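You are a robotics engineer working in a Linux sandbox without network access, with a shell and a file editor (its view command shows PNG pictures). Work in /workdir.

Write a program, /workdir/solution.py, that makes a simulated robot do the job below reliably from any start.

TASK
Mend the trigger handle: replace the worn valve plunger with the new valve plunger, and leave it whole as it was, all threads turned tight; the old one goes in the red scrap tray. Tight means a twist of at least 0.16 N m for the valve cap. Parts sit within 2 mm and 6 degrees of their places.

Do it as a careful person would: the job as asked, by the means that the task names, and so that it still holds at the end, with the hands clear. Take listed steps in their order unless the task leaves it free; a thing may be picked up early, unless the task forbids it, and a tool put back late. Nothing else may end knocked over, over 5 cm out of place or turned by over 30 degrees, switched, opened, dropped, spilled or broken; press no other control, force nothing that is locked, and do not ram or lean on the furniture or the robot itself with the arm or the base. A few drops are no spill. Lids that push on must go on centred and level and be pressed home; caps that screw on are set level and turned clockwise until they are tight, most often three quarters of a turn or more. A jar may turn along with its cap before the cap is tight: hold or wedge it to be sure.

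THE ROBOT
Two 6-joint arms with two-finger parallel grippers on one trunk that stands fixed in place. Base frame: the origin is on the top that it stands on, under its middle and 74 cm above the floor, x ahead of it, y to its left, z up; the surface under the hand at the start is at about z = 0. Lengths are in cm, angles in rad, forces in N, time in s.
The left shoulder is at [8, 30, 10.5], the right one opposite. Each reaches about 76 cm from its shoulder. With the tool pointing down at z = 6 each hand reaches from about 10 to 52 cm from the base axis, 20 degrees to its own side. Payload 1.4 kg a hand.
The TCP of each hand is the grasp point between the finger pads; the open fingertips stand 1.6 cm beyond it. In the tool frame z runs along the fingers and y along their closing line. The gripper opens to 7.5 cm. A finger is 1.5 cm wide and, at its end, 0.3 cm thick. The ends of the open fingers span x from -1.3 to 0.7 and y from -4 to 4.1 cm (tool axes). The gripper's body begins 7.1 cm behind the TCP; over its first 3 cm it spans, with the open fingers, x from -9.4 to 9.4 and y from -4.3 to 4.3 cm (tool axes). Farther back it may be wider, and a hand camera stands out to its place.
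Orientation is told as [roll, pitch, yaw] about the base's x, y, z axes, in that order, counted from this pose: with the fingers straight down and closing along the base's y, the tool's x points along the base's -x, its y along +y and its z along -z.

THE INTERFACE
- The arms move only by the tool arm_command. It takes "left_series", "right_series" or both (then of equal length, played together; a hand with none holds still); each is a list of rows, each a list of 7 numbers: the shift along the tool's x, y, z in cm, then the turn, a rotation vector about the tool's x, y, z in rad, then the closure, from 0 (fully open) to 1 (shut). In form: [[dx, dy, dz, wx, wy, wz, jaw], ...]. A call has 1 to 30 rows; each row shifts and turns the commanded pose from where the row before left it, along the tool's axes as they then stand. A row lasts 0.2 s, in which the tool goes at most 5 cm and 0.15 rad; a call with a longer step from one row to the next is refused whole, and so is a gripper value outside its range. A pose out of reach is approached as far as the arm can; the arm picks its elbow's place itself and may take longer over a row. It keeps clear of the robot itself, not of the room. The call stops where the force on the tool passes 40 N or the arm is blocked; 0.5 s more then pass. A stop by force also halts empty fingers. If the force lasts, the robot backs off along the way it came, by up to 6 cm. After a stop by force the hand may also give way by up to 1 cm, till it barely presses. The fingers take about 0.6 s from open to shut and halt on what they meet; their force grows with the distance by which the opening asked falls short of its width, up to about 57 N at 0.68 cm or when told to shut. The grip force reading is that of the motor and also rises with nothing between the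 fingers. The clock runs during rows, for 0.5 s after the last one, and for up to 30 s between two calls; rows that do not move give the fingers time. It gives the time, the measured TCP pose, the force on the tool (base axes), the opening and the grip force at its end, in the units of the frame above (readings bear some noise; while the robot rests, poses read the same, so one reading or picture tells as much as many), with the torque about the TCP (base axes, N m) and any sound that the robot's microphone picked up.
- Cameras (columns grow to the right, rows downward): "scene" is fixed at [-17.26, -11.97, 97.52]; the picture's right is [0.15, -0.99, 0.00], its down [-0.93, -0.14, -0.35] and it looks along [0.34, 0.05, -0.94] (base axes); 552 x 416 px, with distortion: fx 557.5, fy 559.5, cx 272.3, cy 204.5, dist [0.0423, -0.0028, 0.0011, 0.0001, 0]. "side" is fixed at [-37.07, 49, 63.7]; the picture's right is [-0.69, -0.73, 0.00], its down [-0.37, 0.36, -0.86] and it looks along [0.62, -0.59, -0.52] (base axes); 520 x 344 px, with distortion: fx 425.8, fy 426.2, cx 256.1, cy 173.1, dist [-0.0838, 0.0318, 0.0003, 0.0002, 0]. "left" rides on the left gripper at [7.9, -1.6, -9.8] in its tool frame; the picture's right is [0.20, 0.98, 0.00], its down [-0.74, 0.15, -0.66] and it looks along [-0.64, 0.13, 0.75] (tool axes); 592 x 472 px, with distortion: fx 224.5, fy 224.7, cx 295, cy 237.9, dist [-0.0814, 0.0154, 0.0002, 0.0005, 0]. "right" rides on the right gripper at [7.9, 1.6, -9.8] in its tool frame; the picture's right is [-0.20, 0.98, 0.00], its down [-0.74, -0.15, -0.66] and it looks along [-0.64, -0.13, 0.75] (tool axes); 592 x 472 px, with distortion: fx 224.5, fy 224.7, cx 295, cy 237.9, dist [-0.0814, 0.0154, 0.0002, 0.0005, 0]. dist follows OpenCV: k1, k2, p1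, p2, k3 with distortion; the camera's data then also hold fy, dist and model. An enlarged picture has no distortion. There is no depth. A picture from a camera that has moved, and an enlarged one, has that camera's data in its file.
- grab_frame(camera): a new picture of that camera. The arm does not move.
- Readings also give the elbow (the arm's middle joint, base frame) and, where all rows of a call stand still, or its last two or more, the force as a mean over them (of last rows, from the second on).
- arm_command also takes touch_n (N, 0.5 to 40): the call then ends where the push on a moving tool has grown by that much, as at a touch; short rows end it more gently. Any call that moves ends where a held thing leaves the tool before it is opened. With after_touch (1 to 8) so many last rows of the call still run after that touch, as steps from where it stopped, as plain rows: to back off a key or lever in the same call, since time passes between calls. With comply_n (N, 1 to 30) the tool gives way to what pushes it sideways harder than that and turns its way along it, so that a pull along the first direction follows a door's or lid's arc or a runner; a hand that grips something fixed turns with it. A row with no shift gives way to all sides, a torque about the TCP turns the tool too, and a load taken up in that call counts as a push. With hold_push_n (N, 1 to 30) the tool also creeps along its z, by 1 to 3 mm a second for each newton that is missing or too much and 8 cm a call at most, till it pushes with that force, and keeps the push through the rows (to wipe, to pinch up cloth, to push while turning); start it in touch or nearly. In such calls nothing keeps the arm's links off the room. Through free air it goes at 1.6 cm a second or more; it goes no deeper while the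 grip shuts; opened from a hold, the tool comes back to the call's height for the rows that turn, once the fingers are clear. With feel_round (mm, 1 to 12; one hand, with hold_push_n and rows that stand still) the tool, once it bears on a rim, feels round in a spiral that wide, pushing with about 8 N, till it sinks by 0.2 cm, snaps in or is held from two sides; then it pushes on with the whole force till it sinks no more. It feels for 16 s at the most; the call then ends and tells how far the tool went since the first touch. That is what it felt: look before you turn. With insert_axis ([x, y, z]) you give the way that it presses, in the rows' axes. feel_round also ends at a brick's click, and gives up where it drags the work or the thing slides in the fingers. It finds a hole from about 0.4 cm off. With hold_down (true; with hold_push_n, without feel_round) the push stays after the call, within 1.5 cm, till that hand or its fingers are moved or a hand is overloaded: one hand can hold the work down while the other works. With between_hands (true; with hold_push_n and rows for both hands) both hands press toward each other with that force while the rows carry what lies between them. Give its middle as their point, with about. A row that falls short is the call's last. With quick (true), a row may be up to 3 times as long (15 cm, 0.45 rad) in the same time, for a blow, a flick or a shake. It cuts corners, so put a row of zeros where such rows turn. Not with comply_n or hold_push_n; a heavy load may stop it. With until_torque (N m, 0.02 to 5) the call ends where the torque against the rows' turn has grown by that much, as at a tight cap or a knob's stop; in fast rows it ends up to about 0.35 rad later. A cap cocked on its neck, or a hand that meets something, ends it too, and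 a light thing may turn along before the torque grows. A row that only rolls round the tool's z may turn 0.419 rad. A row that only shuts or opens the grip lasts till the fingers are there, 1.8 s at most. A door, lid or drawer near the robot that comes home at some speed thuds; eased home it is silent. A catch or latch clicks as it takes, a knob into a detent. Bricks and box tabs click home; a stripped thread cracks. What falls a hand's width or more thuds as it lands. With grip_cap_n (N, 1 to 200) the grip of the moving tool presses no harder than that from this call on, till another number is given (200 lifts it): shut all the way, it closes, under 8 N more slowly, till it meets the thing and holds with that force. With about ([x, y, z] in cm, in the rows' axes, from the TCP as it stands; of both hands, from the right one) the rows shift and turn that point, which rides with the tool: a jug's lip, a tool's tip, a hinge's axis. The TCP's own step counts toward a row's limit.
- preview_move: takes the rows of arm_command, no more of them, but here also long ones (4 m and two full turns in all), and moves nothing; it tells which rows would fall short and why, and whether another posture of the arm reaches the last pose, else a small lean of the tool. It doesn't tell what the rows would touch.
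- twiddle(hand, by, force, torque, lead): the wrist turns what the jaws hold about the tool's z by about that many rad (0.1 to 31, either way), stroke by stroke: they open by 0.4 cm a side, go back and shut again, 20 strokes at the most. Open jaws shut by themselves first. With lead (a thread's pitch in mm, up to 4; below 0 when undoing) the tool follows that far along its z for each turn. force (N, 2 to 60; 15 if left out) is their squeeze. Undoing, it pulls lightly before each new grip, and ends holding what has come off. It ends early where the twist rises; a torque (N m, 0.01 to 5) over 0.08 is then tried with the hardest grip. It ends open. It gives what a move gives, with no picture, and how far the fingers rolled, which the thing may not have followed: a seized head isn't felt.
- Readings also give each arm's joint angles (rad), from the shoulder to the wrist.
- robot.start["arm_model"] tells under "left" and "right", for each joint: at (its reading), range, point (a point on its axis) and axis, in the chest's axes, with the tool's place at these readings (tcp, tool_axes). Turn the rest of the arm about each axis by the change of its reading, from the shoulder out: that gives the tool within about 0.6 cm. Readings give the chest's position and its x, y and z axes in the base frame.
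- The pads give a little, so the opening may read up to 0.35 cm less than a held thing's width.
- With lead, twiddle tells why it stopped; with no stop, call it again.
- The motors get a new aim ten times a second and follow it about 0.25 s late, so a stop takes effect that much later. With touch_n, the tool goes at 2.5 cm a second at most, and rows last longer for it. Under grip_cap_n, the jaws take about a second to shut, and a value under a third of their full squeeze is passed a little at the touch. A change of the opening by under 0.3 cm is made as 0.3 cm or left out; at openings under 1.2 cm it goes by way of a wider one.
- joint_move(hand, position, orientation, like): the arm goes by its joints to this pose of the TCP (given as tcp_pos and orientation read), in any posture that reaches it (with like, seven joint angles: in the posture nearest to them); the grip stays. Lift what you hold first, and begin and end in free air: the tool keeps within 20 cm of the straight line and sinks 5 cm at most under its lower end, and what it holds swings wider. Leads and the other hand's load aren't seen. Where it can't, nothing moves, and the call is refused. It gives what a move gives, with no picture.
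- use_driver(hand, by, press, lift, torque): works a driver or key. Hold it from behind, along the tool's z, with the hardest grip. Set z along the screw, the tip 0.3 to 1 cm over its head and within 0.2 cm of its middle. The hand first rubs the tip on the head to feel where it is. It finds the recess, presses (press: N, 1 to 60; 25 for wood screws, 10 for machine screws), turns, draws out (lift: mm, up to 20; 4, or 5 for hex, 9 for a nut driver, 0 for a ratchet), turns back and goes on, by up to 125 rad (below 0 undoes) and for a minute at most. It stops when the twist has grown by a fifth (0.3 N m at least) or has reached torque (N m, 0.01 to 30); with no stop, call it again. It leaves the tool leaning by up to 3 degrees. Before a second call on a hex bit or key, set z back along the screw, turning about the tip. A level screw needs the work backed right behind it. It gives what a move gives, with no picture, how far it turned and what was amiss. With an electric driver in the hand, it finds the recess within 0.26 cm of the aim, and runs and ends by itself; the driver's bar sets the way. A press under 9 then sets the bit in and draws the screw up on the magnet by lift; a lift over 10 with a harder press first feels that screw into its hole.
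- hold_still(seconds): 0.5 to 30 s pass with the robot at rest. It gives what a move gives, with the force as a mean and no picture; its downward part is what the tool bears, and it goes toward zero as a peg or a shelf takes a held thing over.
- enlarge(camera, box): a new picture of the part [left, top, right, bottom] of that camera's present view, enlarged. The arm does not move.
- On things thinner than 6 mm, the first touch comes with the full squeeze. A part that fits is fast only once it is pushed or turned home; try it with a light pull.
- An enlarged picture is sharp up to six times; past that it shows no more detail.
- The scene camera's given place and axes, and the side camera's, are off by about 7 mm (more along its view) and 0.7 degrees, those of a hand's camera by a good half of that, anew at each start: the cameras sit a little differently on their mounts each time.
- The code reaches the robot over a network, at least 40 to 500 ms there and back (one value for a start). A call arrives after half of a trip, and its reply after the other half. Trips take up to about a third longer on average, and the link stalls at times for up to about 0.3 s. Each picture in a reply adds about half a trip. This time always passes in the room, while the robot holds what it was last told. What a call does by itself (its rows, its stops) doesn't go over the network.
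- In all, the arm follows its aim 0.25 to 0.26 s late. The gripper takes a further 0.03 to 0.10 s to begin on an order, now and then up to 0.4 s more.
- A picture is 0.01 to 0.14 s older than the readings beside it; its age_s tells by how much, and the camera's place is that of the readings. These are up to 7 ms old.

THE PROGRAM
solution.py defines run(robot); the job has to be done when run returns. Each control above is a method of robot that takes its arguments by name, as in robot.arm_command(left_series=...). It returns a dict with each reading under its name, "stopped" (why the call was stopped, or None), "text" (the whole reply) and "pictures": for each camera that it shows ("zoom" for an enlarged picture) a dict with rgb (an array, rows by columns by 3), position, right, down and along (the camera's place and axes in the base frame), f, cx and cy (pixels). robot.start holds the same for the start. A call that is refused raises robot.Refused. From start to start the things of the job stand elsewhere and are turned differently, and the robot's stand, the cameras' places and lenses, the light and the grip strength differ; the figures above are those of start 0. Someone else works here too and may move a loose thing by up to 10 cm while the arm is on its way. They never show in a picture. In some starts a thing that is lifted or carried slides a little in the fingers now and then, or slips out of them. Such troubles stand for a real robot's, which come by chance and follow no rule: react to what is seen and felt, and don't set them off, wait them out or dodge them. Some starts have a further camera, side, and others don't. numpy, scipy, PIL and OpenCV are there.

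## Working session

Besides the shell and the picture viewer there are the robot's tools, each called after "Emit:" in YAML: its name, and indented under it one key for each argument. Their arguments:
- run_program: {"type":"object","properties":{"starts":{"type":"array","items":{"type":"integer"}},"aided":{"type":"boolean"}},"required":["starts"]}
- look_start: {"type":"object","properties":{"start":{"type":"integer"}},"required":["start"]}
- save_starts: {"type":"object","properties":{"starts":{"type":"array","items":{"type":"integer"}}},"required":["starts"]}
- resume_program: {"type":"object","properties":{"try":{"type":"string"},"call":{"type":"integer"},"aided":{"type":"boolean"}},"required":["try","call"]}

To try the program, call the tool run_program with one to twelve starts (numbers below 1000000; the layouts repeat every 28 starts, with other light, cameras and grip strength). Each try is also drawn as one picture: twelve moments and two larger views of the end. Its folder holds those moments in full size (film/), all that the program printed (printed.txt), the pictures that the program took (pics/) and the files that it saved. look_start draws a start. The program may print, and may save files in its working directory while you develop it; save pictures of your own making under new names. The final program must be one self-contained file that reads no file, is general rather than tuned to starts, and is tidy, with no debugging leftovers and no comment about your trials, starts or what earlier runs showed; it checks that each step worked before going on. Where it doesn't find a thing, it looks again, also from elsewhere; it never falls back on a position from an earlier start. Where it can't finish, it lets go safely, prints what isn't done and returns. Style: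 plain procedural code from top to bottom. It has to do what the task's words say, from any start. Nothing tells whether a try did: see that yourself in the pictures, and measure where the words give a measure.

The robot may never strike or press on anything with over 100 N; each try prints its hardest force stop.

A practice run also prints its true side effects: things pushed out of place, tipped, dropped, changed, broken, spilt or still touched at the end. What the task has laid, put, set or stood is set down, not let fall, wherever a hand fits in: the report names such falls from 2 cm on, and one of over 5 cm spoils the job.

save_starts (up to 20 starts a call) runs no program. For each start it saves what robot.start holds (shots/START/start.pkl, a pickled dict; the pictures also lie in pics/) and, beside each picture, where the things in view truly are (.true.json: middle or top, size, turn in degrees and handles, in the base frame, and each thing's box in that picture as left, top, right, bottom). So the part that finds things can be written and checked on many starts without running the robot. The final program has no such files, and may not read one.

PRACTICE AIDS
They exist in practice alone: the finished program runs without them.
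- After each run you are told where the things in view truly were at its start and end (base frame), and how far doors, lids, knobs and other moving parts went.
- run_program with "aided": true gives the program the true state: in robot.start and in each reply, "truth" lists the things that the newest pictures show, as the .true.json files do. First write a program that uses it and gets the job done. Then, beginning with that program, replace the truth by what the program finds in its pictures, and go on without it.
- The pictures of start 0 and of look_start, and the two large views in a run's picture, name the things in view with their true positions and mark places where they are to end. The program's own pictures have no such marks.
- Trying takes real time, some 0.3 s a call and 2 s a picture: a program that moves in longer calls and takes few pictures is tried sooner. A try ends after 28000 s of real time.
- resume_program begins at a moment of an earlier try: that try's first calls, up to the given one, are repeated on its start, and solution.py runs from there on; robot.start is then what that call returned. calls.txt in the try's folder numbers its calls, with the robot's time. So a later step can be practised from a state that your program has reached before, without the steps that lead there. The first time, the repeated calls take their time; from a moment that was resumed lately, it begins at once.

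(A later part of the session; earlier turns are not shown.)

```bash
cd /workdir && cat src/c_motion.py
```

```text
# ---------------------------------------------------------------- keeping clear

LOW = 4.5           # things on the bench that are not looked for are no higher than this
LEAST_BEND = 0.75   # with a straighter elbow, friction reads as a great force on the tool
CLAMPS = -13.86, 6.23       # where the handle's two clamps stand along its x

CELL = 0.25
BENCH = np.stack(np.meshgrid(np.arange(-10, 76, CELL), np.arange(-76, 76, CELL), 0, indexing="ij"), -1)[:, :, 0]


def box(pose, low, high):
    low, high = np.array(low, float), np.array(high, float)
    return inverse(pose @ frame((low + high) / 2)), (high - low) / 2


def valve_top(job):
    return max([NECK] + [PARTS[name].seat + PARTS[name].height for name in job.stack])


def obstacles(job):
    """For each thing: how far to keep off it, and boxes that cover it."""
    foot = [box(flat(0, 0, yaw), [-5.7, -1.5, 0], [5.7, 1.5, 5.3]) for yaw in np.arange(6) * np.pi / 6]
    post = [box(np.eye(4), [-3, -3, 0], [3, 3, 11]),
            box(frame(11 * UP, turn([0, -0.35, 0])), [-2.2, -2.2, 0], [2.2, 2.2, 80])]
    found = {"foot": (1.5, foot), "post": (5, post)}
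    for name, pose in job.places.items():
        if name == "handle":
            found[name] = 1.5, [box(pose, [-17.9, -3, 0], [12.2, 3, 1]), box(pose, [-17.3, -1.6, 0], [13.2, 1.6, 6.1]),
                                *(box(pose, [x - 0.8, -2.5, 0], [x + 0.8, 2.5, 6.1]) for x in CLAMPS)]
            found["valve"] = 1.5, [box(pose, [-1.4, -1.4, 0], [1.4, 1.4, valve_top(job)])]
        elif name == "leaflet":
            face = pose @ frame([0, -9.65, 0], turn([-0.518, 0, 0]))
            found[name] = 5, [box(face, [-21, 0, 0], [21, 0.6, 30]), box(pose, [-21, -9.65, 0], [21, 9.65, 0.6]),
                              box(pose, [-10, -1, 0], [10, 9, 15])]
        elif name == "tray":
            found[name] = 1.5, [box(pose, [x - a, y - b, 0], [x + a, y + b, 3]) for x, y, a, b in
                                ((-6.8, 0, 0.2, 5), (6.8, 0, 0.2, 5), (0, -4.8, 7, 0.2), (0, 4.8, 7, 0.2))]
        else:
            radius, height = PARTS[name].radius, PARTS[name].height
            found[name] = 2.5, [box(pose, [-radius, -radius, 0], [radius, radius, height])]
    return found


def box_distance(boxes, points):
    gaps = np.array([np.abs(carry(into, points)) - half for into, half in boxes])
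    return (np.linalg.norm(np.maximum(gaps, 0), axis=-1) + np.minimum(gaps.max(-1), 0)).min(0)


def at_cells(grid, points):
    """What a map of the bench holds under these points."""
    index = np.clip((points[..., :2] - BENCH[0, 0, :2]) / CELL + 0.5, 0, np.array(grid.shape) - 1).astype(int)
    return grid[index[..., 0], index[..., 1]]


def crowding(job, postures, floor=LOW, ignore=(), gap=None, bare=None):
    """For each posture: a cost that grows as the arm nears things, and its least distance from them.

    Only the fingers and their load may go below the height of low things, down to the floor. Given a map of the
    bare bench, the whole hand may do so where that is bare.
    """
    arm, other = job.arm, job.other
    centres, radii = arm_spheres(arm, postures, arm.gap if gap is None else gap)
    if arm.held and arm.held in ignore:
        centres, radii = centres[:, :-3], radii[:-3]
    rooms = [(margin, box_distance(boxes, centres[:, SHOULDER.stop:]) - radii[SHOULDER.stop:])
             for name, (margin, boxes) in obstacles(job).items() if name not in ignore]
    low = np.arange(len(radii)) >= FINGERS.start if bare is None else at_cells(bare, centres) > radii
    rooms.append((0.5, (centres[..., 2] - radii - np.where(low, floor, LOW))[:, HAND]))
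    stand = [box(flat(*arm.true.points[0, :2], 0), [-3.5, -3.5, 0], [3.5, 3.5, 12])]
    rooms.append((1.5, box_distance(stand, centres[:, HAND]) - radii[HAND]))
    apart = np.linalg.norm(centres[:, HAND, None] - centres[:, None, :UPPER_ARM.stop], axis=-1) - radii[HAND, None]
    rooms += [(1.5, (apart[..., UPPER_ARM] - radii[UPPER_ARM]).min(-1)), (1.2, apart[..., SHOULDER].min(-1) - 5.9)]
    far, far_radii = arm_spheres(other, other.angles, other.gap)
    far, far_radii = far[0, far_radii > 1.5], far_radii[far_radii > 1.5]
    big = radii > 1.5
    rooms.append((8, (np.linalg.norm(centres[:, big, None] - far, axis=-1) - far_radii).min(-1) - radii[big]))
    cost = sum((np.maximum(1 - room / margin, 0) ** 2).sum(1) for margin, room in rooms)
    return cost, np.min([room.min(1) for _, room in rooms], 0)


def bearing(arm, point):
    x, y = point[:2] - arm.true.points[0, :2]
    return np.arctan2(y, x)


def aimed(arm, point, roll=0.0, lean=0.0):
    """The tool at a point, rolled from the arm's own bearing, its fingers leaning outward from straight down."""
    return frame(point, turn([0, 0, bearing(arm, point)]) @ turn([0, -lean, 0]) @ turn([0, 0, roll]) @ DOWN)


def reach(arm, pose, seed=None):
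    """The posture that has the tool at the pose, or None where the joints cannot take it."""
    if seed is None:
        seed = [bearing(arm, pose[:3, 3]) * arm.true.axes[0, 2], 0.3, 1.4, 1.0, 1.57, 0]
    posture, solved = solve(arm.true, pose, seed)
    posture[5] = wrap(posture[5])
    room = np.minimum(posture - arm.limits[:, 0], arm.limits[:, 1] - posture)
    within = (room > [0.05, 0.05, 0.1, 0.03, 0.05, 0.1]).all() and posture[2] > LEAST_BEND
    return posture if solved and within else None


def leaned(arm, pose, seed=None):
    """The posture for a pose, with the tool leaning outward about its load's foot as far as the wrist needs."""
    about = frame(carry(pose, arm.hold[:3, 3] if arm.held else PAD))
    across = turn([0, 0, bearing(arm, pose[:3, 3])]) @ [0, -1, 0]
    for lean in 0.004 * np.arange(17) ** 2:
        posture = reach(arm, about @ frame([0, 0, 0], turn(lean * across)) @ inverse(about) @ pose, seed)
        if posture is not None:
            return posture
    return None


def through(postures, pace=0.06):
    """Evenly spaced postures along the straight legs between the given ones."""
    legs = [np.linspace(a, b, 2 + int(np.abs((b - a) * [1, 1, 1, 0.5, 0.5, 0.5]).max() / pace))[1:]
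            for a, b in zip(postures, postures[1:])]
    return np.vstack(legs)


def way_points(arm, start, goal):
    """Postures that a way may pass: near its ends, and with the arm drawn in at several bearings and rolls."""
    near = [leaned(arm, raised(tool_pose(arm.true, end), lift), end) for end in (start, goal) for lift in (2, 4, 7)]
    near += [end + [swing, 0, 0, 0, 0, 0] for end in (start, goal) for swing in (-0.3, -0.15, 0.15, 0.3)]
    drawn = [reach(arm, aimed(arm, arm.true.points[0] * [1, 1, 0] + [radius, 0, height], 0, lean))
             for radius, height, lean in ((15, 15, 0.1), (20, 20, 0.3), (28, 15, 0.1), (26, 25, 0.5), (36, 20, 0.4))]
    swings = [(start[0] + goal[0]) / 2] + [end[0] + swing for end in (start, goal) for swing in (-0.3, 0, 0.3)]
    return np.array([posture for posture in near if posture is not None]
                    + [[swing, *posture[1:5], roll] for posture in drawn if posture is not None
                       for swing in swings for roll in (start[5], goal[5], -1.4, 0, 1.4)])


def plan(job, goal):
    """The least crowded way from the present posture to the goal, by up to two way points; None if all are blocked."""
    start, blocked = job.arm.angles, 1000
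    ends_cost, ends_room = crowding(job, [start, goal])
    least = min(ends_room.min(), 0.5) - 0.7

    def rate(legs):
        steps = [through(leg) for leg in legs]
        cost, room = np.hstack([crowding(job, np.vstack(steps[i:i + 8])) for i in range(0, len(steps), 8)])
        cost = 0.03 + np.maximum(cost - ends_cost.max(), 0) + blocked * (room < least)
        return np.add.reduceat(cost, np.cumsum([0] + [len(leg) for leg in steps[:-1]]))

    ways = [(rate([[start, goal]])[0], [])]
    if ways[0][0] > 0.03 * len(through([start, goal])) + 0.05:
        points = way_points(job.arm, start, goal)
        out, back = rate([[start, point] for point in points]), rate([[point, goal] for point in points])
        pairs = [(first, last) for first in np.argsort(out)[:16] for last in np.argsort(back)[:16]]
        between = rate([points[[first, last]] for first, last in pairs])
        ways += [(cost, [point]) for cost, point in zip(out + back, points)]
        ways += [(out[first] + cost + back[last], points[[first, last]]) for cost, (first, last) in zip(between, pairs)]
    cost, points = min(ways, key=lambda way: way[0])
    return through([start, *points, goal], 0.1) if cost < blocked else None


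# ---------------------------------------------------------------- moving

PLAY = np.array([-0.0026, 0, 0, 0, 0, 0])       # how far a link stays behind its motor, by its last way of turning
MOST_SLACK = np.array([0.04, 0.11, 0.09, 0.05, 0.04, 0.045])


def tool_now(arm):
    return tool_pose(arm.true, arm.angles + PLAY * arm.heading)


def slack_of(arm):
    """How far each joint's command lies beyond its reading."""
    return solve(arm.read, arm.command, arm.angles)[0] - arm.angles


def note(job, reply):
    arm, before = job.arm, job.arm.angles
    take_readings(arm, reply)
    arm.heading = np.where(np.abs(arm.angles - before) > 0.002, np.sign(arm.angles - before), arm.heading)
    stopped = bool(reply["stopped"]) or "commanded pose is now" in reply["text"]
    if stopped:
        arm.command = arm.tcp
    if arm.held and arm.gap < 0.72 * PARTS[arm.held].width:
        name, arm.held = arm.held, None
        raise Slipped(f"the {name} slipped out of the fingers")
    return not stopped


def send(job, commands, rest=1, **options):
    """Command these joint readings in turn; False where the call was stopped."""
    arm, rows = job.arm, []
    for posture in commands:
        goal = tool_pose(arm.read, np.clip(posture, arm.limits[:, 0] + 0.005, arm.limits[:, 1] - 0.005))
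        step = step_of(inverse(arm.command) @ goal)
        for left in range(1 + int(max(np.linalg.norm(step[:3]) / 4, np.linalg.norm(step[3:]) / 0.145)), 0, -1):
            step = step_of(inverse(arm.command) @ goal) / left
            row = np.r_[np.round(step[:3], 2), np.round(step[3:], 3)]
            arm.command = arm.command @ nudge(row)
            rows.append([*row.tolist(), arm.jaw])
    rows += [[0, 0, 0, 0, 0, 0, arm.jaw]] * rest
    for first in range(0, len(rows), 30):
        if not note(job, job.robot.arm_command(**{arm.hand + "_series": rows[first:first + 30]}, **options)):
            return False
    return True


def learn_slack(job, last_way):
    """A joint that has just run freely rests at one edge of its slack.

    More slack than a joint can have means that the robot has shifted the command; that is then set anew.
    """
    arm, slack = job.arm, slack_of(job.arm)
    if (np.abs(slack) > MOST_SLACK).any():
        note(job, job.robot.joint_move(hand=arm.hand, **arm.reading))
        arm.command = arm.tcp
        return
    for joint in np.flatnonzero(last_way):
        edge = int(last_way[joint] > 0)
        miss = np.clip(slack[joint] - arm.band[edge, joint], -0.02, 0.02)
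        arm.band[edge, joint] += 0.7 * miss
        arm.band[1 - edge, joint] -= 0.35 * miss
    middle, half = arm.band.mean(0), np.clip((arm.band[1] - arm.band[0]) / 2, 0.003, 0.035)
    arm.band = np.array([middle - half, middle + half])


def follow(job, postures, free=True, **options):
    """Run through postures, each command leading its joint by the slack that it has to take up."""
    arm = job.arm
    angles, slack, commands = arm.angles, np.clip(slack_of(arm), *arm.band), []
    for posture in postures:
        change = posture - angles
        slack = np.clip(slack + 8 * change, *arm.band)
        angles = angles + change
        commands.append(angles + slack)
    done = send(job, commands, **options)
    if done and free:
        learn_slack(job, np.sign(change) * (np.abs(change) > 0.006))
    return done


def settle(job, pose, within=0.06, tries=6):
    """Bring the tool to the pose by small corrections of single joints; tells how far off it stays."""
    arm = job.arm
    goal = leaned(arm, pose, arm.angles)
    if goal is None:
        return np.inf
    pose = tool_pose(arm.true, goal)
    for _ in range(tries):
        off = step_of(inverse(pose) @ tool_now(arm))
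        if np.linalg.norm(off[:3] * [1, 1, 0.5]) < within and np.linalg.norm(off[3:]) < 0.12 * within:
            break
        before, slack = arm.angles, slack_of(arm)
        error = goal - PLAY * arm.heading - arm.angles
        moving = np.abs(error) > within * np.array([0.018, 0.022, 0.022, 0.03, 0.03, 0.1])
        ahead = np.where(error > 0, np.maximum(arm.band[1], slack), np.minimum(arm.band[0], slack))
        resting = (slack + arm.band.mean(0)) / 2
        if not send(job, [arm.angles + np.where(moving, error + np.clip(ahead, -0.06, 0.06), resting)]):
            break
        learn_slack(job, np.sign(error) * moving * (np.sign(error) * (arm.angles - before) > 0.001))
    return np.linalg.norm(tool_now(arm)[:3, 3] - pose[:3, 3])


def straight(job, pose, pace=0.6, free=True, **options):
    """Take the tool along a straight line to the pose."""
    arm = job.arm
    start, postures = tool_now(arm), [arm.angles]
    step = step_of(inverse(start) @ pose)
    count = 1 + int(max(np.linalg.norm(step[:3]) / pace, np.linalg.norm(step[3:]) / 0.12))
    for i in range(1, count + 1):
        posture = leaned(arm, start @ nudge(step * i / count), postures[-1])
        if posture is not None:
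            postures.append(posture)
    return len(postures) > 1 and follow(job, postures[1:], free, **options)


def rise(job, height):
    """Take the tool straight up till its fingertips, and what it holds, are at a height."""
    arm = job.arm
    for _ in range(4):
        now = tool_now(arm)
        lowest = min(carry(now, [0, 0, 1.6])[2], (now @ arm.hold)[2, 3] if arm.held else np.inf)
        if lowest > height - 0.5:
            return
        straight(job, raised(now, height - lowest))


def edge_away(job):
    """Take the tool a little way toward where the arm has the most room."""
    arm = job.arm
    near = [leaned(arm, frame(shift) @ tool_now(arm), arm.angles) for shift in lattice([-4, 0, 4], [-4, 0, 4], [0, 2])]
    ways = [through([arm.angles, posture], 0.03) for posture in near if posture is not None]
    if ways:
        follow(job, min(ways, key=lambda way: crowding(job, way)[0].mean()))


def travel(job, goal):
    """Go to a posture through free air, planning anew after a stop; False if there is no way."""
    for _ in range(0 if goal is None else 6):
        rise(job, LOW)
        way = plan(job, goal)
        if way is not None:
            if follow(job, way) or np.abs(job.arm.angles - goal).max() < 0.04:
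                return True
        elif crowding(job, job.arm.angles)[0][0] > 0.5:
            edge_away(job)
        else:
            break
    return False


def over(arm, tool, height):
    """The tool's pose so high over the given one.

    Far out the joints jerk against each other, which would press the cap into the spring, so over a far valve
    the shoulder alone moves the cap.
    """
    lever, posture = np.linalg.norm((tool[:3, 3] - arm.true.points[0])[:2]) - 2, reach(arm, tool)
    if arm.held != "cap" or tool[2, 3] < NECK or lever < 22 or posture is None:
        return raised(tool, height)
    return tool_pose(arm.true, posture - [0, height / lever, 0, 0, 0, 0])


def get_over(job, tool, lift):
    """Go to where the tool stands so high over a pose; False if there is no way."""
    return travel(job, leaned(job.arm, over(job.arm, tool, lift), leaned(job.arm, tool)))


def hover(job, tool, lift):
    if not get_over(job, tool, lift):
        raise Unfinished("the arm found no free way")


def set_jaw(job, gap, force=None):
    """Open the fingers to a gap, or with a force shut them on what lies between."""
    arm = job.arm
    arm.jaw = round(float(np.clip(1 - gap / 7.5, 0, 1)), 3)
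    send(job, [], 2, **({"grip_cap_n": force} if force else {}))


def relax(job):
    """Take the push off the joints without moving them."""
    send(job, [job.arm.angles + job.arm.band.mean(0)])
```

```bash
cd /workdir && cat src/g_parts.py src/h_cap.py
```

```text
# ---------------------------------------------------------------- setting down

CARRY = LOW + 0.8       # the height at which a part's foot crosses the bench


def check_hold(job):
    """See how the part sits in the fingers; False if it cannot be made out."""
    arm = job.arm
    for spread in ([0.2, 0.07, 0.25, 0.01, 0.035], [0.45, 0.07, 0.5, 0.01, 0.15]):
        fit = see_part(job, arm.held, tool_now(arm) @ arm.hold, spread)
        if fit and fit.share > 0.5:
            arm.hold = inverse(tool_now(arm)) @ fit.pose
            return True
    return False


def lower(job, tool, start, end, pace=0.3):
    """Feel the way down from one height over a pose to another; tells the height at which the tool rests."""
    for height in np.linspace(start, end, 2 + int((start - end) / pace))[1:]:
        straight(job, over(job.arm, tool, height), free=False)
        left = tool_now(job.arm)[2, 3] - tool[2, 3]
        if left - height > 0.4:
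            break
    return left


def let_go(job, lift):
    """Open the fingers without a jerk, and rise."""
    arm = job.arm
    relax(job)
    width, arm.held = arm.gap, None
    set_jaw(job, width + 2)
    rise(job, carry(tool_now(arm), [0, 0, 1.6])[2] + lift)


def crowded(job, spot):
    """Whether the hand's camera shows anything but the bench round a spot."""
    view = look(job)
    view.robot = cv2.erode(view.robot, np.ones((21, 21)))
    keep(job, [view])
    row, column, seen = laid_flat(view, 0)
    near = seen & (np.linalg.norm(BENCH - spot, axis=-1) < 3)
    return (colour_maps(view)[row, column, GREEN][near] < 0.2).sum() * CELL ** 2 > 1.0


def parking_places(job, hold, bare=None):
    """Poses on the bare bench at which a part in this hold can be set down, the handiest first."""
    tried = []
    for spot in bare_spots(job):
        if len(tried) < 50 and all(np.linalg.norm(spot - other) > 3.5 for other in tried):
            tried.append(spot)
            ways = stances(job, hold, spot, CARRY, [job.arm.held], bare)
            if ways and ways[0][0] < (0.3 if bare is None else 1.5) + 0.1 * len(tried):
                yield ways[0][1]


def park(job, name, rest=None, places=None):
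    """Set the held part down on a bare place of the bench, and see that it is there.

    For a part that does not hang upright, rest is the pose in the tool frame that is to come onto one of the places.
    """
    arm = job.arm
    for pose in places or parking_places(job, arm.hold):
        if not get_over(job, pose @ inverse(arm.hold if rest is None else rest), CARRY) or crowded(job, pose[:3, 3]):
            continue
        if rest is None:
            check_hold(job)
        tool = pose @ inverse(arm.hold if rest is None else rest)
        straight(job, over(arm, tool, 0.8))
        settle(job, over(arm, tool, 0.8), 0.15, 2)
        lower(job, tool, 0.8, -0.9)
        job.places[name] = frame((tool_now(arm) @ arm.hold)[:3, 3])
        let_go(job, CARRY)
        if rest is not None or not stands(job, name):
            find(job, name)
        return True
    raise Unfinished(f"there is no bare place for the {name}")


def tray_stance(job):
    """A tool pose that has the held part's foot on the tray's floor; it leans only as the arm needs for room."""
    arm, tray, options = job.arm, job.places["tray"], []
    bare = bare_map(job, tray[:3, 3], 9.5)
    for lean in np.arange(6) * 0.15:
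        spots = carry(tray, lattice([-3, 0, 3], [-1.5, 0, 1.5], [0.4 + 0.7 * lean]))
        for spot, (aside, roll) in product(spots, lattice([0, -0.4, 0.4, -0.8, 0.8], [0, -0.4, 0.4])):
            axes = turn([0, 0, bearing(arm, spot) + aside]) @ turn([0, -lean, 0]) @ turn([0, 0, roll])
            tool = frame(spot, axes) @ inverse(arm.hold)
            low = reach(arm, tool)
            high = None if low is None else leaned(arm, raised(tool, CARRY), low)
            if high is not None:
                cost, room = crowding(job, [low, high], -0.3, gap=arm.gap + 2, bare=bare)
                awkward = 3 * lean + 0.1 * (np.linalg.norm(spot - tray[:3, 3]) + aside ** 2 + roll ** 2)
                options.append((cost.sum() + 10 * max(-room.min(), 0) + awkward, tool))
        if any(cost < 3 * lean + 1.5 for cost, _ in options):
            break
    if not options:
        raise Unfinished("the scrap tray is out of the hand's reach")
    return min(options, key=lambda option: option[0])[1]


def scrap(job, name):
    """Set the held part down in the tray; False if it is not to be seen there afterwards."""
    arm = job.arm
    for leeway in (0, 0.3, 0.6, 0.9, 0.9):
        tool = tray_stance(job)
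        hover(job, tool, CARRY)
        find_tray(job)
        foot = carry(inverse(job.places["tray"]) @ tool @ arm.hold, [0, 0, 0])
        if (np.abs(foot[:2]) - leeway < [4, 2.3]).all():
            straight(job, raised(tool, 1.2))
            lower(job, tool, 1.2, -1.5, 0.4)
            let_go(job, CARRY)
            return in_tray(job)
    raise Unfinished(f"the scrap tray did not stay in its place for the {name}")


def lift_of(job, name):
    """How far a part has to rise from its seat to be clear of what stays in the valve."""
    below = [PARTS[other].seat + PARTS[other].height for other in job.stack if other != name]
    return max([NECK + 0.3] + below) + 0.7 - PARTS[name].seat


def valve_stances(job, name, hold):
    return stances(job, hold, job.valve + PARTS[name].seat * UP, lift_of(job, name), ["valve", name])


def stir(job, tool, height):
    """Slide the held part round on what it has met, bearing lightly, till it sinks; tells the tool's height."""
    middle = over(job.arm, tool, height - 0.45)
    for radius in (0.15, 0.3):
        circle = [frame(shift) @ middle for shift in radius * spokes_at(np.arange(9) * np.pi / 4)]
        postures = [leaned(job.arm, pose, job.arm.angles) for pose in [*circle, middle]]
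        follow(job, [posture for posture in postures if posture is not None], free=False)
        left = lower(job, tool, height - 0.45, height - 0.7)
        if left < height - 0.4:
            break
    return left


def insert(job, name):
    """Lower the held part into its seat in the valve; where it will not go in, park it to be gripped anew."""
    arm, lift = job.arm, lift_of(job, name)
    for attempt in range(4):
        ways = valve_stances(job, name, arm.hold)
        ways = [pose for cost, pose in ways if cost < ways[0][0] + 0.3]
        if not ways:
            break
        pose = ways[5 * attempt % len(ways)]
        hover(job, pose @ inverse(arm.hold), lift)
        check_hold(job)
        tool = pose @ inverse(arm.hold)
        straight(job, over(arm, tool, lift - 0.4))
        if settle(job, over(arm, tool, lift - 0.4), 0.05) > 0.5:
            continue
        height = lower(job, tool, lift - 0.4, -0.4)
        for _ in range(2):
            if height > 0.35:
                sunk = stir(job, tool, height)
                if sunk > height - 0.4:
                    break
                height = lower(job, tool, sunk, -0.4)
        if height < PARTS[name].leeway:
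            job.stack.append(name)
            let_go(job, lift)
            return True
        straight(job, over(arm, tool, lift))
    park(job, name)
    return False


# ---------------------------------------------------------------- picking up

TURN_UP = 1.4       # a lying part that is turned up so far and set down finds its foot by itself


def choose_grip(job, name, tried):
    """The part's pose and its hold in the hand that leave the arm the most room, there and at the valve.

    The tool's pose is added to those tried, and a grip that is like one of them is taken only for want of another.
    """
    part, options = PARTS[name], []
    for lean in (0, 0.15, -0.15, 0.3, -0.3, 0.45, 0.6):
        hold = hold_of(max(part.grip, NECK + 0.4 - part.seat + tip_depth(lean)), lean)
        at_valve = valve_stances(job, name, hold)
        here = at_valve if name in job.stack else stances(job, hold, job.places[name][:3, 3], CARRY, [name])
        awkward = (at_valve[0][0] if at_valve else 20) + 4 * abs(lean) * (1 + abs(lean))
        for cost, pose in here:
            apart = [np.linalg.norm(step_of(hold @ inverse(pose) @ tool) * [1, 1, 1, 8, 8, 8]) for tool in tried]
            options.append((cost + awkward + 5 * np.less(apart, 2).sum(), pose, hold))
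        if any(cost < 0.6 for cost, _, _ in options):
            break
    if not options:
        raise Unfinished(f"the {name} is out of the hand's reach")
    _, pose, hold = min(options, key=lambda option: option[0])
    tried.append(pose @ inverse(hold))
    return pose, hold


def close_on(job, name, pose, lift):
    """Shut the fingers on a part that is at a pose, and lift it; False if they did not get it."""
    arm, part = job.arm, PARTS[name]
    set_jaw(job, 0, part.force)
    if abs(arm.gap - part.width) < 0.3:
        arm.held, arm.hold = name, inverse(tool_now(arm)) @ pose
        arm.hold[1, 3] = 0
        job.places.pop(name, None)
        job.stack = [other for other in job.stack if other != name]
    else:
        set_jaw(job, part.width + 2.2)
    straight(job, raised(tool_now(arm), lift), 0.4)
    return arm.held == name


def take_from_valve(job, name):
    """Draw a part out of the valve; False if the fingers do not find it there."""
    lift, tried = lift_of(job, name), []
    set_jaw(job, PARTS[name].width + 2.2)
    for _ in range(2):
        pose, hold = choose_grip(job, name, tried)
        tool = pose @ inverse(hold)
        hover(job, tool, lift)
        straight(job, tool)
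        settle(job, tool)
        if close_on(job, name, pose, lift):
            rise(job, pose[2, 3] + lift + (0 if check_hold(job) else 1))
            return True
    return False


def fallen_grips(job, name, lying):
    """Ways to grip a part that lies at a pose, the best first; the fingers square up one that they take askew.

    Leaning fingers can turn it up; where they have no room, it can only be laid elsewhere. A grip has the tool's
    pose and, in its frame, the part's pose (hold) and the pose that is to come onto the bench (rest).
    """
    arm, part, grips = job.arm, PARTS[name], []
    middle, yaw = carry(lying, part.height / 2 * UP), np.arctan2(lying[1, 2], lying[0, 2])
    bare, ends = bare_map(job, middle, 4), [0, np.pi] if name == "spring" else [0]
    ways = np.vstack([lattice([1], [-0.65, -0.55, -0.45, -0.35], [0], [np.pi], ends),
                      lattice([1], [0.6, 0.7, 0.8], [0], [0], ends),
                      lattice([0], [0, 0.25, -0.25, 0.5, -0.5], [0, -0.45, 0.45], [0, np.pi], [0])])
    for turns_up, lean, skew, about_face, end in ways:
        x, y, _ = carry(on_side(part, middle, yaw + end), part.grip * UP)
        pose = flat(x, y, skew) @ flat(-x, -y, 0) @ on_side(part, middle, yaw + end)
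        to_foot = yaw + end + skew + np.pi
        tool = gripping([x, y, max(part.radius, tip_depth(lean))], to_foot + about_face, lean)
        low = reach(arm, tool)
        high = None if low is None else leaned(arm, raised(tool, CARRY), low)
        if high is None:
            continue
        cost, room = crowding(job, [low, high], -0.5, [name], part.width + 1.6, bare if abs(lean) > 0.3 else None)
        rest = hold_of(part.grip, lean - np.sign(lean) * TURN_UP) if turns_up else inverse(tool) @ flat(x, y, to_foot)
        if room.min() > 0.2:
            awkward = -abs(lean) if turns_up else 10 + 2 * abs(lean) + 3 * abs(skew)
            grips.append(SimpleNamespace(tool=tool, hold=inverse(tool) @ pose, rest=rest, turns_up=turns_up,
                                         cost=cost.sum() + awkward))
    return sorted(grips, key=lambda grip: grip.cost)


def plan_standing(job, name):
    """A grip on a lying part, and places where it will then stand, or lie so that it can be turned up."""
    bare = bare_map(job)
    for grip in fallen_grips(job, name, job.places[name])[:8]:
        places = (place for place in parking_places(job, grip.rest, bare) if grip.turns_up
                  or any(later.turns_up for later in fallen_grips(job, name, place @ inverse(grip.rest) @ grip.hold)))
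        places = list(islice(places, 3))
        if places:
            return grip, places
    raise Unfinished(f"the {name} has fallen where the hand cannot pick it up")


def stand_up(job, name):
    """Pick a lying part up, with the fingertips just off the bench, and set it down again."""
    grip, places = plan_standing(job, name)
    set_jaw(job, PARTS[name].width + 1.6)
    hover(job, grip.tool, CARRY)
    straight(job, raised(grip.tool, 1))
    settle(job, raised(grip.tool, 1), 0.15, 3)
    straight(job, raised(grip.tool, lower(job, grip.tool, 1, -0.9) + 0.15), free=False)
    if close_on(job, name, tool_now(job.arm) @ grip.hold, CARRY):
        park(job, name, grip.rest, places)
    else:
        find(job, name)


def come_down_to(job, name, tried, looking):
    """Bring the open fingers round a standing part; its pose, or None if a look on the way shows it elsewhere."""
    pose, hold = choose_grip(job, name, tried)
    hover(job, pose @ inverse(hold), CARRY)
    for height in (1.2, 0):
        if looking and not (stands(job, name) and np.linalg.norm((job.places[name] - pose)[:3, 3]) < 0.5 + height):
            return None
        pose[:3, 3] = job.places[name][:3, 3]
        straight(job, raised(pose @ inverse(hold), height))
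    return pose if settle(job, pose @ inverse(hold), 0.08) < 0.4 else None


def take_from_bench(job, name):
    """Pick a part up by its top. Every third try goes by the view from above alone, as glare can spoil close ones."""
    tried = []
    for attempt in range(9):
        if lies(job, name):
            stand_up(job, name)
            continue
        set_jaw(job, PARTS[name].width + 2.4)
        pose = come_down_to(job, name, tried, looking=attempt % 3 < 2)
        if pose is not None and close_on(job, name, pose, CARRY):
            check_hold(job)
            return
        rise(job, CARRY)
        find(job, name)
    raise Unfinished(f"the {name} could not be picked up")


# ---------------------------------------------------------------- turning the cap

PITCH = 0.2 / (2 * np.pi)       # how far the cap rises for each rad
TIGHT = 0.25                    # the twist in N m, beyond all friction, at which the cap counts as tight
TIGHT_SEAT = 6.0                # the height of the cap's foot when it is screwed home
CAP_HOLD = hold_of(PARTS["cap"].grip, 0)


def on_cap(job, foot, roll):
    """The tool's pose on the cap, whose foot is at a height."""
    spot = job.valve + foot * UP
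    return frame(spot, turn([0, 0, bearing(job.arm, spot) + roll])) @ inverse(CAP_HOLD)


def stroke_range(job):
    """The longest run of rolls through which the hand is free to turn the cap."""
    rolls, best, run_of = np.linspace(-1.5, 1.5, 21), [], []
    postures = [reach(job.arm, on_cap(job, TIGHT_SEAT, roll)) for roll in rolls]
    rooms = [-np.inf if posture is None else crowding(job, posture, ignore=["valve"], gap=5)[1][0]
             for posture in postures]
    for roll, room in zip(rolls, rooms):
        run_of = run_of + [roll] if room > np.clip(max(rooms) - 0.9, -1, 0.3) else []
        best = max(best, run_of, key=len)
    if len(best) < 5:
        raise Unfinished("the hand has no room to turn the cap")
    return best[0], best[-1]


def roll_round(job, foot, start, end, lead=0.0, **options):
    """Roll the tool round the valve's axis, rising with the thread if it has a lead."""
    postures = [job.arm.angles]
    for roll in np.linspace(start, end, 2 + int(abs(end - start) / 0.13))[1:]:
        postures.append(leaned(job.arm, on_cap(job, foot + lead * (roll - start), roll), postures[-1]))
        if postures[-1] is None:
            raise Unfinished("the wrist cannot follow the cap round")
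    return follow(job, postures[1:], not lead, **options)


def grip_cap(job, foot, roll, force):
    """Shut the fingers on the cap on the valve; False, with the fingers open again, if they do not find it."""
    for _ in range(2):
        settle(job, on_cap(job, foot, roll), 0.12, 3)
        set_jaw(job, 0, force)
        if abs(job.arm.gap - PARTS["cap"].width) < 0.35:
            return True
        set_jaw(job, 5)
    rise(job, valve_top(job) + 1)
    return False


def come_to_cap(job, foot, roll):
    set_jaw(job, 5)
    hover(job, on_cap(job, foot, roll), 2.8)
    straight(job, on_cap(job, foot, roll))


def unscrew(job):
    """Turn the cap back, stroke by stroke, till a light pull lifts it; False if it is not on the valve."""
    arm, (first, last), cap = job.arm, stroke_range(job), PARTS["cap"]
    turned, foot = 0.0, TIGHT_SEAT
    come_to_cap(job, foot, first)
    while turned < 45:
        if not grip_cap(job, foot, first, 45 if turned == 0 else cap.force):
            return False
        roll_round(job, foot, first, last, PITCH)
        turned += last - first
        foot = min(TIGHT_SEAT + PITCH * turned, cap.seat)
        relax(job)
        arm.held, arm.hold, before = "cap", CAP_HOLD, tool_now(arm)
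        straight(job, over(arm, before, 1.0), free=False)
        if tool_now(arm)[2, 3] - before[2, 3] > 0.6:
            job.stack.remove("cap")
            for height in (2.0, lift_of(job, "cap")):
                straight(job, over(arm, before, height), 0.4)
            check_hold(job)
            rise(job, cap.seat + lift_of(job, "cap"))
            return True
        straight(job, on_cap(job, foot, last), free=False)
        arm.held = None
        set_jaw(job, 4.8)
        roll_round(job, foot, last, first)
    raise Unfinished("the cap did not come off")


def twist_now(job, notable):
    """The twist on the tool about the upright; a notable one is read several times."""
    twists = [job.arm.torque[2]]
    while twists[0] > notable and len(twists) < 3:
        send(job, [])
        twists.append(job.arm.torque[2])
    return np.mean(twists)


def screw_down(job):
    """Turn the cap clockwise till it takes clearly more twist than while it ran freely; False if that is too soon."""
    arm, (last, first), seat = job.arm, stroke_range(job), PARTS["cap"].seat
    turned, foot, twists = 0.0, seat, [0.12]
    come_to_cap(job, foot, first)
    while turned < 32 and grip_cap(job, foot, first, 32 if turned < 16 else 45):
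        roll = first
        while roll > last + 0.1 and arm.gap > 2:
            nearly_home = foot < TIGHT_SEAT + 0.025 or twists[-1] > np.median(twists) + 0.08
            step = min(0.15 if nearly_home else 0.5, roll - last)
            roll_round(job, foot - 0.1, roll, roll - step, PITCH)
            roll, turned = roll - step, turned + step
            foot = max(seat - PITCH * turned, TIGHT_SEAT)
            twists.append(twist_now(job, np.median(twists) + 0.15))
            if twists[-1] > np.median(twists) + TIGHT:
                let_go(job, 3.5)
                return foot < TIGHT_SEAT + 0.25
        set_jaw(job, 4.8)
        roll_round(job, foot, roll, first)
    rise(job, valve_top(job) + 1)
    return False
```

```bash
cd /workdir && cat src/e_calib.py src/f_find.py
```

```text
# ---------------------------------------------------------------- learning where the hand truly is

# The tool's roll, lean, height and distance behind the valve. Those after the ninth make up for any that fail.
VIEWPOINTS = [(0, 0.15, 16, 0), (0.8, 0.4, 20, 0), (1.3, 0.1, 14, 7), (1.5, 0, 13, 0), (0.6, 0, 12.5, 0),
              (-0.8, 0.4, 20, 0), (-1.3, 0.1, 14, 7), (-1.5, 0, 13, 0), (-0.6, 0, 12.5, 0),
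              (0, 0, 13, 4), (-0.4, 0.3, 18, 3), (0.4, 0.3, 18, 3), (1, 0, 13, 3), (-1, 0, 13, 3), (0, 0.5, 16, 0)]


def fit_fingers(picture, views, camera):
    """The tool's pose in its camera's frame. In the mean of several pictures only the fingers stay sharp."""
    view = make_view(picture)
    view.rgb = np.mean([view.rgb] + [other.rgb for other in views], 0).astype(np.uint8)
    view.pose, guess, image = np.eye(4), inverse(camera), smoothed(view, 0.6)
    spread = np.array([0.35, 0.35, 0.4, 0.005, 0.005, 0.005])
    best = max((fit_edges(view, image, finger_edges, trial, guess, spread, (4, 3, 2, 1.5))
                for trial in scatter_edges(view, finger_edges, guess, spread, (5, 3, 2))), key=lambda fit: fit.fitting)
    if best.share < 0.7:
        best.pose, best.doubt = guess, np.diag(spread ** 2)
    return best


def solve_calibration(arm, sightings, fingers, expected):
    """The arm's true chain, its camera's place and the handle's place that explain the sightings best.

    Each joint has an offset, and the whole arm stands shifted and tilted, such that ahead of it the tool is
    about where it is read.
    """
    spread = np.r_[0.005, 0.02, 0.02, 0.06, 0.02, 0.05, 2, 2, 1, [0.02] * 3, 1.5, 1.5, 0.07]
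    angles, foot = np.array([sighting.angles for sighting in sightings]), frame(arm.read.points[0])
    ahead = np.array([0, 0, 1.8, 1.35, 1.57, 0])
    mounting = np.linalg.cholesky(2 * fingers.doubt + np.diag(np.square([0.01] * 3 + [0.001] * 3)))

    def unpack(x):
        stand, read = foot @ nudge(x[6:12]) @ inverse(foot), arm.read
        chain = make_chain(read.zero - x[:6], carry(stand, read.points), read.axes @ stand[:3, :3].T, stand @ read.tool)
        return chain, inverse(fingers.pose @ nudge(mounting @ x[15:])), flat(*expected + x[12:15])

    def misses(x):
        chain, camera, handle = unpack(x)
        seen = [sighting.whiten @ step_of(inverse(tool @ camera @ sighting.handle) @ handle)
                for tool, sighting in zip(tool_pose(chain, angles), sightings)]
        shift = (tool_pose(chain, ahead) - tool_pose(arm.read, ahead))[:3, 3]
        return np.r_[np.ravel(seen), shift / 0.6, x[:15] / spread, x[15:]]

    result = least_squares(misses, np.zeros(21), loss="soft_l1", f_scale=1.5, x_scale=np.r_[spread, np.ones(6)],
                           max_nfev=40)
    return unpack(result.x)


def make_sighting(arm, view, fit):
    """What a fit of the handle tells the calibration, weighted by its own doubt and the arm's unevenness."""
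    lever = np.eye(6)
    lever[:3, 3:] = np.cross(np.eye(3), 9 * UP)
    doubt = 4 * fit.doubt + lever @ np.diag(np.square([0.05] * 3 + [0.003] * 3)) @ lever.T
    return SimpleNamespace(angles=arm.angles + PLAY * arm.heading, handle=inverse(view.pose) @ fit.pose,
                           whiten=np.linalg.inv(np.linalg.cholesky(doubt)))


def look(job, camera=None, window=None):
    """A new view, or a window of it enlarged; that of the working hand has its camera where the calibration puts it."""
    arm = job.arm
    camera = camera or arm.hand
    if window is None:
        view = make_view(job.robot.grab_frame(camera=camera)["pictures"][camera])
    else:
        view = make_view(job.robot.enlarge(camera=camera, box=window)["pictures"]["zoom"])
    if camera == arm.hand:
        view.pose = tool_now(arm) @ arm.camera
    else:
        view.pose = job.shift @ view.pose
    if window is None:
        view.robot = robot_depth(view, [arm, job.other])
    else:
        view.grip = arm.camera, arm.gap
    return view


def hand_view(job, tool=None):
    """The working hand's camera as it stands, or with the tool at a pose; its picture is not a new one."""
    arm = job.arm
    view = make_view(job.robot.start["pictures"][arm.hand])
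    view.pose = (tool_now(arm) if tool is None else tool) @ arm.camera
    return view


def look_closely(job, point, width):
    """An enlarged view from the working hand that is so many cm wide at the point; None if that is out of sight."""
    view = hand_view(job)
    size, middle = np.array(view.rgb.shape[1::-1]), project(view, point)
    if not pixel_index(view, middle)[2]:
        return None
    depth = carry(inverse(view.pose), point)[2]
    half = size / 2 * np.clip(width * view.lens[0, 0] / depth / size[0], 0.17, 0.9)
    middle = np.clip(middle, half, size - half)
    return look(job, window=np.rint(np.r_[middle - half, middle + half]).astype(int).tolist())


def viewpoint(job, roll, lean, height, back, most_cost):
    """A free posture from which the hand's camera has the valve in sight, or None."""
    arm, valve = job.arm, job.places["handle"][:3, 3]
    outward = turn([0, 0, bearing(arm, valve)])[:, 0]
    for shift in (0, 2.5, -2.5, 5, -5):
        point = valve + height * UP + shift * outward - back * turn([0, 0, roll]) @ outward
        posture = leaned(arm, aimed(arm, point, roll, lean))
        if posture is not None:
            cost, room = crowding(job, posture)
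            if cost[0] < most_cost and room[0] > 0.1:
                return posture
    return None


def calibrate(job):
    """Look at the handle from all round, to learn how the true arm and camera differ from their readings."""
    arm, surveyed, mount = job.arm, job.places["handle"], job.arm.camera
    sightings, views, postures, visited, expected = [], [], [], [], step_of(surveyed)[[0, 1, 5]]
    for count, (most_cost, station) in enumerate(product((0.5, 3), VIEWPOINTS)):
        if count >= 9 and len(sightings) >= 7:
            break
        roll, lean, height, back = station
        height = height if sightings else max(height, 16)
        if station in visited or not travel(job, viewpoint(job, roll, lean, height, back, most_cost)):
            continue
        view, guess = look(job), job.places["handle"]
        visited.append(station)
        views.append(view)
        postures.append(arm.angles)
        if len(sightings) < 2:
            place, score = locate([view], HANDLE_PROBES, 0.6, guess[:2, 3], 8)
            guess = flat(*place) if score > 0.4 else guess
        fit = fit_handle(view, guess, rough=len(sightings) < 4)
        if fit:
            sightings.append(make_sighting(arm, view, fit))
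            fingers = fit_fingers(job.robot.start["pictures"][arm.hand], views, mount)
            arm.true, arm.camera, job.places["handle"] = solve_calibration(arm, sightings, fingers, expected)
    if len(sightings) < 4:
        raise Unfinished("the hand's camera did not make out the handle")
    job.valve = job.places["handle"][:3, 3]
    job.shift = frame(job.valve - surveyed[:3, 3])
    job.places.update({name: job.shift @ pose for name, pose in job.places.items() if name != "handle"})
    for view in job.views:
        view.pose = job.shift @ view.pose
    for view, posture in zip(views, postures):
        view.pose = tool_pose(arm.true, posture) @ arm.camera
    views, job.views, job.bare = job.views + views, [], False
    keep(job, views)


# ---------------------------------------------------------------- finding the small parts

def laid_flat(view, height):
    """For each cell of the bench at a height: its row and column in the view, and whether that shows it well."""
    local = carry(inverse(view.pose), BENCH + height * UP)
    row, column, seen = pixel_index(view, to_pixels(view, local))
    steep = np.linalg.norm(local, axis=-1) < 2.4 * (view.pose[2, 3] - height)
    return row, column, seen & steep & (local[..., 2] < view.robot[row, column])


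def keep(job, views):
    """Keep views for finding small parts, and note where they show the bare bench."""
    for view in views:
        row, column, seen = laid_flat(view, 0)
        job.bare = job.bare | seen & (colour_maps(view)[row, column, GREEN] > 0.3)
    job.views += views
    return views


def disc(radius):
    return cv2.getStructuringElement(cv2.MORPH_ELLIPSE, (2 * int(radius / CELL) + 1,) * 2)


def specks(job, view, name):
    """Small things in a view that stand out from the green bench: how like the part each is, and its place."""
    radius, height = PARTS[name].radius, PARTS[name].height
    row, column, seen = laid_flat(view, height / 2)
    colours = smoothed(view, 0.6)[row, column]
    green = (colour_maps(view)[row, column, GREEN] > 0.3) & seen
    tint = np.clip(colours @ MIXES[UNGREEN] / 2 + 128, 0, 255).astype(np.uint8)
    around = cv2.medianBlur(tint, int(4 * (radius + 0.5) / CELL) | 1)
    excess = (tint.astype(np.float32) - around) * seen
    _, labels, sizes, _ = cv2.connectedComponentsWithStats(
        cv2.morphologyEx((excess > 14).astype(np.uint8), cv2.MORPH_CLOSE, disc(0.6)))
    known = [each for other, (_, boxes) in obstacles(job).items() if other != name for each in boxes]
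    shares = sizes[:, cv2.CC_STAT_AREA] * CELL ** 2 / (2 * radius * height)
    found = []
    for label in np.flatnonzero((shares > 0.12) & (shares < 2.5) & (sizes[:, 2:4].max(1) * CELL < 2.5 * height)):
        speck = labels == label
        place = BENCH[speck].mean(0)
        if box_distance(known, place + UP) < 0.5:
            continue
        rim = cv2.dilate(speck.astype(np.uint8), disc(2.5)) > cv2.dilate(speck.astype(np.uint8), disc(1))
        gold = np.percentile(colours[speck] @ [1, 0, -1], 85)
        hue = ramp(-gold, -25, -10) if name == "spring" else ramp(gold, -5, 60 if name == "cap" else 30)
        hue *= ramp(-colour_maps(view)[row[speck], column[speck], RED].mean(), -0.4, -0.1)
        likeness = ramp(green[rim & seen].mean(), 0.5, 0.95) * ramp(excess[speck].max(), 14, 35) * hue
        if likeness > 0.1:
            found.append((likeness * ramp(shares[label], 0, 0.5), place))
    return found


def stances(job, hold, spot, lift, ignore, bare=None):
    """The ways to have a part upright at a spot and lifted over it, as (cost, the part's pose), the best first."""
    arm, found = job.arm, []
    for roll in np.linspace(-1.6, 1.6, 17):
        pose = frame(spot, turn([0, 0, bearing(arm, spot) + roll]))
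        tool = pose @ inverse(hold)
        low = reach(arm, tool)
        high = None if low is None else leaned(arm, raised(tool, lift), low)
        if high is not None:
            cost, room = crowding(job, [low, high], 0, ignore, bare=bare)
            lean = np.linalg.norm(rotvec(tool[:3, :3].T @ tool_pose(arm.true, high)[:3, :3]))
            if room.min() > -0.4:
                awkward = 0.1 * roll ** 2 + (lean if spot[2] < 1 else 20 * lean)
                found.append((cost.sum() + 10 * max(-room.min(), 0) + awkward, pose))
    return sorted(found, key=lambda stance: stance[0])


def gripping(point, yaw, lean):
    """The tool with its pads at a point, the fingers leaning so far from straight down toward the yaw."""
    return frame(point, turn([0, 0, yaw]) @ turn([0, -lean, 0]) @ DOWN) @ frame(-PAD)


def tip_depth(lean):
    """How far the lowest corner of leaning fingertips lies under the pads."""
    return 0.6 * np.cos(lean) + 0.85 * abs(np.sin(lean))


def hold_of(height, lean):
    """A standing part's pose in the tool frame when fingers with this lean grip it at a height."""
    return inverse(gripping(height * UP, 0, lean))


def hidden(arm, posture, point):
    """Whether the fingers hide a point from the hand's camera."""
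    centres, radii = arm_spheres(arm, posture, arm.gap)
    eye = (tool_pose(arm.true, posture) @ arm.camera)[:3, 3]
    return (np.linalg.norm(np.cross(centres[0] - eye, unit(point - eye)), axis=1) < radii + 0.5)[FINGERS].any()


def lookout(job, spot, height=11, aside=0.0):
    """Go where the hand's camera has a spot on the bench in sight; False where there is no such place."""
    arm, options = job.arm, []
    for roll, back, lean in lattice([0, -0.7, 0.7, -1.4, 1.4], [-3, 0, 4, 10], [0, 0.3]):
        ahead = turn([0, 0, bearing(arm, spot) + roll])[:, 0]
        posture = leaned(arm, aimed(arm, spot * [1, 1, 0] + height * UP - back * ahead, roll, lean))
        if posture is not None:
            cost, room = crowding(job, posture)
            if room[0] > 0.5:
                awkward = 0.2 * (roll - aside) ** 2 + max(0.1 * back, -0.3 * back) + lean
                options.append((cost[0] + awkward + 10 * hidden(arm, posture, spot + 2 * UP), posture))
    return any(travel(job, posture) for _, posture in sorted(options, key=lambda option: option[0])[:2])


def see_part(job, name, guess, spread):
    """A part's fit in an enlarged view, where it is within the spreads (x, y, z, two tilts) of the guess."""
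    view = look_closely(job, carry(guess, PARTS[name].height / 2 * UP), 6.5 + 4 * spread[0])
    return view and fit_part(view, name, guess, np.array(spread))


def make_out(job, name, place):
    """The pose of a part that stands or lies where the hand's camera has a speck, or None."""
    middle = place + PARTS[name].height / 2 * UP
    view = look_closely(job, middle, 9)
    standing = view and fit_part(view, name, frame(place), np.array([0.6, 0.6, 0.3, 0.02, 0.02]))
    if standing:
        return frame(standing.pose[:3, 3])
    fallen = view and fit_fallen(view, name, on_level(view, project(view, middle), PARTS[name].radius)[0])
    return fallen.pose if fallen else None


def lies(job, name):
    return job.places[name][2, 2] < 0.7


def stands(job, name):
    """Whether the hand's camera shows a part standing at its noted place, which is then set right."""
    fit = see_part(job, name, frame(job.places[name][:3, 3]), [0.4, 0.4, 0.25, 0.02, 0.02])
    if fit:
        job.places[name] = frame(fit.pose[:3, 3])
    return bool(fit)


def sight(job, name):
    """Look for a part on the bench near its noted place, and note its pose; False if it is not there."""
    if not lies(job, name) and stands(job, name):
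        return True
    spot, (view,) = job.places[name][:3, 3], keep(job, [look(job)])
    found = [(likeness, np.linalg.norm(place - spot), place) for likeness, place in specks(job, view, name)]
    near = [(distance / 10 - likeness, place) for likeness, distance, place in found if distance < 12]
    for _, place in sorted(near, key=lambda speck: speck[0])[:2]:
        pose = make_out(job, name, place)
        if pose is not None:
            job.places[name] = pose
            return True
    return False


def likeliest(job, name, ruled_out):
    """The place that the recent views together make likeliest for a part, with its score."""
    found, best = [], (0, None)
    for view in job.views:
        if name not in view.specks:
            view.specks[name] = specks(job, view, name)
        found += view.specks[name]
    for _, place in found:
        near = np.array([(likeness, *other) for likeness, other in found if np.linalg.norm(other - place) < 2.5])
        score = np.linalg.norm(near[:, 0])
        if score > best[0] and all(np.linalg.norm(place - other) > 3 for other in ruled_out):
            best = score, np.average(near[:, 1:], 0, near[:, 0])
    return best


def sweep_spots(job, first):
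    """Spots from which the hand's camera covers the bench within the arm's reach, those near the first one first."""
    foot = job.arm.true.points[0] * [1, 1, 0]
    spots = [foot + radius * turn([0, 0, angle])[:, 0]
             for radius, count in ((14, 4), (28, 6), (42, 7)) for angle in np.linspace(-1.4, 1.4, count)]
    return sorted(spots, key=lambda spot: np.linalg.norm(spot - first))


def search(job, name):
    """Find a part on the bench: go and look where the views suggest it, and take more views where they do not."""
    last = job.places.pop(name, job.places["handle"])[:3, 3]
    ruled_out, spots = [], sweep_spots(job, last)
    while len(ruled_out) < 12:
        score, place = likeliest(job, name, ruled_out)
        if score > (0.55 if spots else 0.2):
            job.places[name] = frame(place)
            if any(lookout(job, place, 11, aside) and sight(job, name) for aside in (0, 1.4)[:1 + (score > 0.8)]):
                return
            ruled_out.append(place)
            del job.places[name]
        elif not spots:
            break
        elif lookout(job, spots.pop(0), 15):
            keep(job, [look(job, camera) for camera in [job.arm.hand, *job.cameras[:len(spots) % 2]]])
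    raise Unfinished(f"the {name} was not found")


def fresh_views(job):
    """New views from all cameras, in place of those kept so far."""
    job.views = []
    return keep(job, [look(job, camera) for camera in [job.arm.hand, *job.cameras]])


def find(job, name):
    """Make sure of a part's pose: look for it where it was last, and then everywhere."""
    if not (name in job.places and lookout(job, job.places[name][:3, 3]) and sight(job, name)):
        fresh_views(job)
        search(job, name)


def find_tray(job):
    """Note where the tray stands now, from new views; more are taken as long as they do not show it."""
    spots = sweep_spots(job, job.places.get("tray", job.places["handle"])[:3, 3])
    while True:
        place, score = locate(fresh_views(job), TRAY_PROBES, 2)
        if score > 0.5:
            job.places["tray"] = flat(*place)
            return
        while spots and not lookout(job, spots[0], 15):
            del spots[0]
        if not spots:
            raise Unfinished("the scrap tray was not found")
        del spots[0]


def shows_scrap(view, tray):
    """Whether a view shows something small on the floor of the tray, which stands about at this pose."""
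    place, score = locate([view], TRAY_PROBES, 1, tray[:2, 3], 4)
    if score < 0.85:
        return False
    floor = lattice(np.arange(-5.5, 5.6, CELL), np.arange(-3.5, 3.6, CELL), [0.8])
    rays = carry(inverse(flat(*place)), view.pose[:3, 3]) - floor
    at_rim = floor + 2.2 * rays / rays[:, 2:]
    row, column, seen = pixel_index(view, project(view, carry(flat(*place), floor)))
    seen &= (np.abs(at_rim[:, :2]) < [6.3, 4.3]).all(1) & (cv2.erode(view.robot, np.ones((9, 9)))[row, column] > 500)
    other = seen & (colour_maps(view)[row, column][:, [RED, GREEN]] < 0.2).all(1)
    return 0.6 / CELL ** 2 < other.sum() < 0.35 * seen.sum()


def in_tray(job):
    """Whether something is to be seen in the tray: from here, from either side, or with the arm out of the way."""
    tray = job.places["tray"]
    for spot, aside in ((None, 0), (tray[:3, 3], 1.4), (tray[:3, 3], -1.4), (job.valve, 0)):
        if spot is None or lookout(job, spot, 14, aside):
            if any(shows_scrap(look(job, camera), tray) for camera in [job.arm.hand, *job.cameras]):
                return True
    return False


def bare_map(job, spot=UP, radius=0.0):
    """For each cell of the bench, how far round it the views have shown green; close to a spot all counts as bare."""
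    bare = job.bare | (np.linalg.norm(BENCH - spot, axis=-1) < radius)
    bare = cv2.morphologyEx(bare.astype(np.uint8), cv2.MORPH_CLOSE, disc(0.3))
    return cv2.distanceTransform(bare, cv2.DIST_L2, 5) * CELL


def bare_spots(job):
    """Places on the bench with nothing but green to be seen round them, the handiest first."""
    room, spots = bare_map(job)[::8, ::8].ravel(), BENCH[::8, ::8].reshape(-1, 3)
    for name, (_, boxes) in obstacles(job).items():
        room = np.minimum(room, box_distance(boxes, spots) - (2 if name in PARTS or name == "leaflet" else 0))
    radius = np.linalg.norm(spots - job.arm.true.points[0] * [1, 1, 0], axis=1)
    cost = 0.05 * np.linalg.norm(spots - job.valve, axis=1) + 0.08 * np.abs(radius - 23)
    cost += 0.5 * np.maximum(6 - room, 0)
    order = np.argsort(cost)
    return spots[order[(room[order] > 3) & (np.abs(radius[order] - 28) < 12)]]


def survey(job):
    """Find the leaflet, the handle and the tray, and take the arm that is nearer to the valve."""
    views = {name: make_view(picture) for name, picture in job.robot.start["pictures"].items()}
    for view in views.values():
        view.robot = robot_depth(view, [job.arm, job.other])
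    job.views = [views[name] for name in job.cameras]
    good_views, all_views = list(job.views), list(views.values())
    for swing in (-0.6, -0.6, 0.6, 0.6, 0, 0, None):
        for name, marks, pitch, among, least in (("leaflet", LEAFLET_PROBES, 3, all_views, 0.45),
                                                 ("handle", HANDLE_PROBES, 1, good_views, 0.45),
                                                 ("tray", TRAY_PROBES, 2, good_views, 0.5)):
            place, score = locate(among, marks, pitch)
            if score > least:
                job.places[name] = flat(*place)
        if "handle" in job.places:
            break
        if swing is None:
            raise Unfinished("the trigger handle was not found")
        job.arm, job.other = job.other, job.arm
        lookout(job, job.arm.true.points[0] + 18 * turn([0, 0, swing])[:, 0], 20)
        good_views = all_views = fresh_views(job)
    if (job.places["handle"][1, 3] > 0) != (job.arm.hand == "left"):
        job.arm, job.other = job.other, job.arm
```

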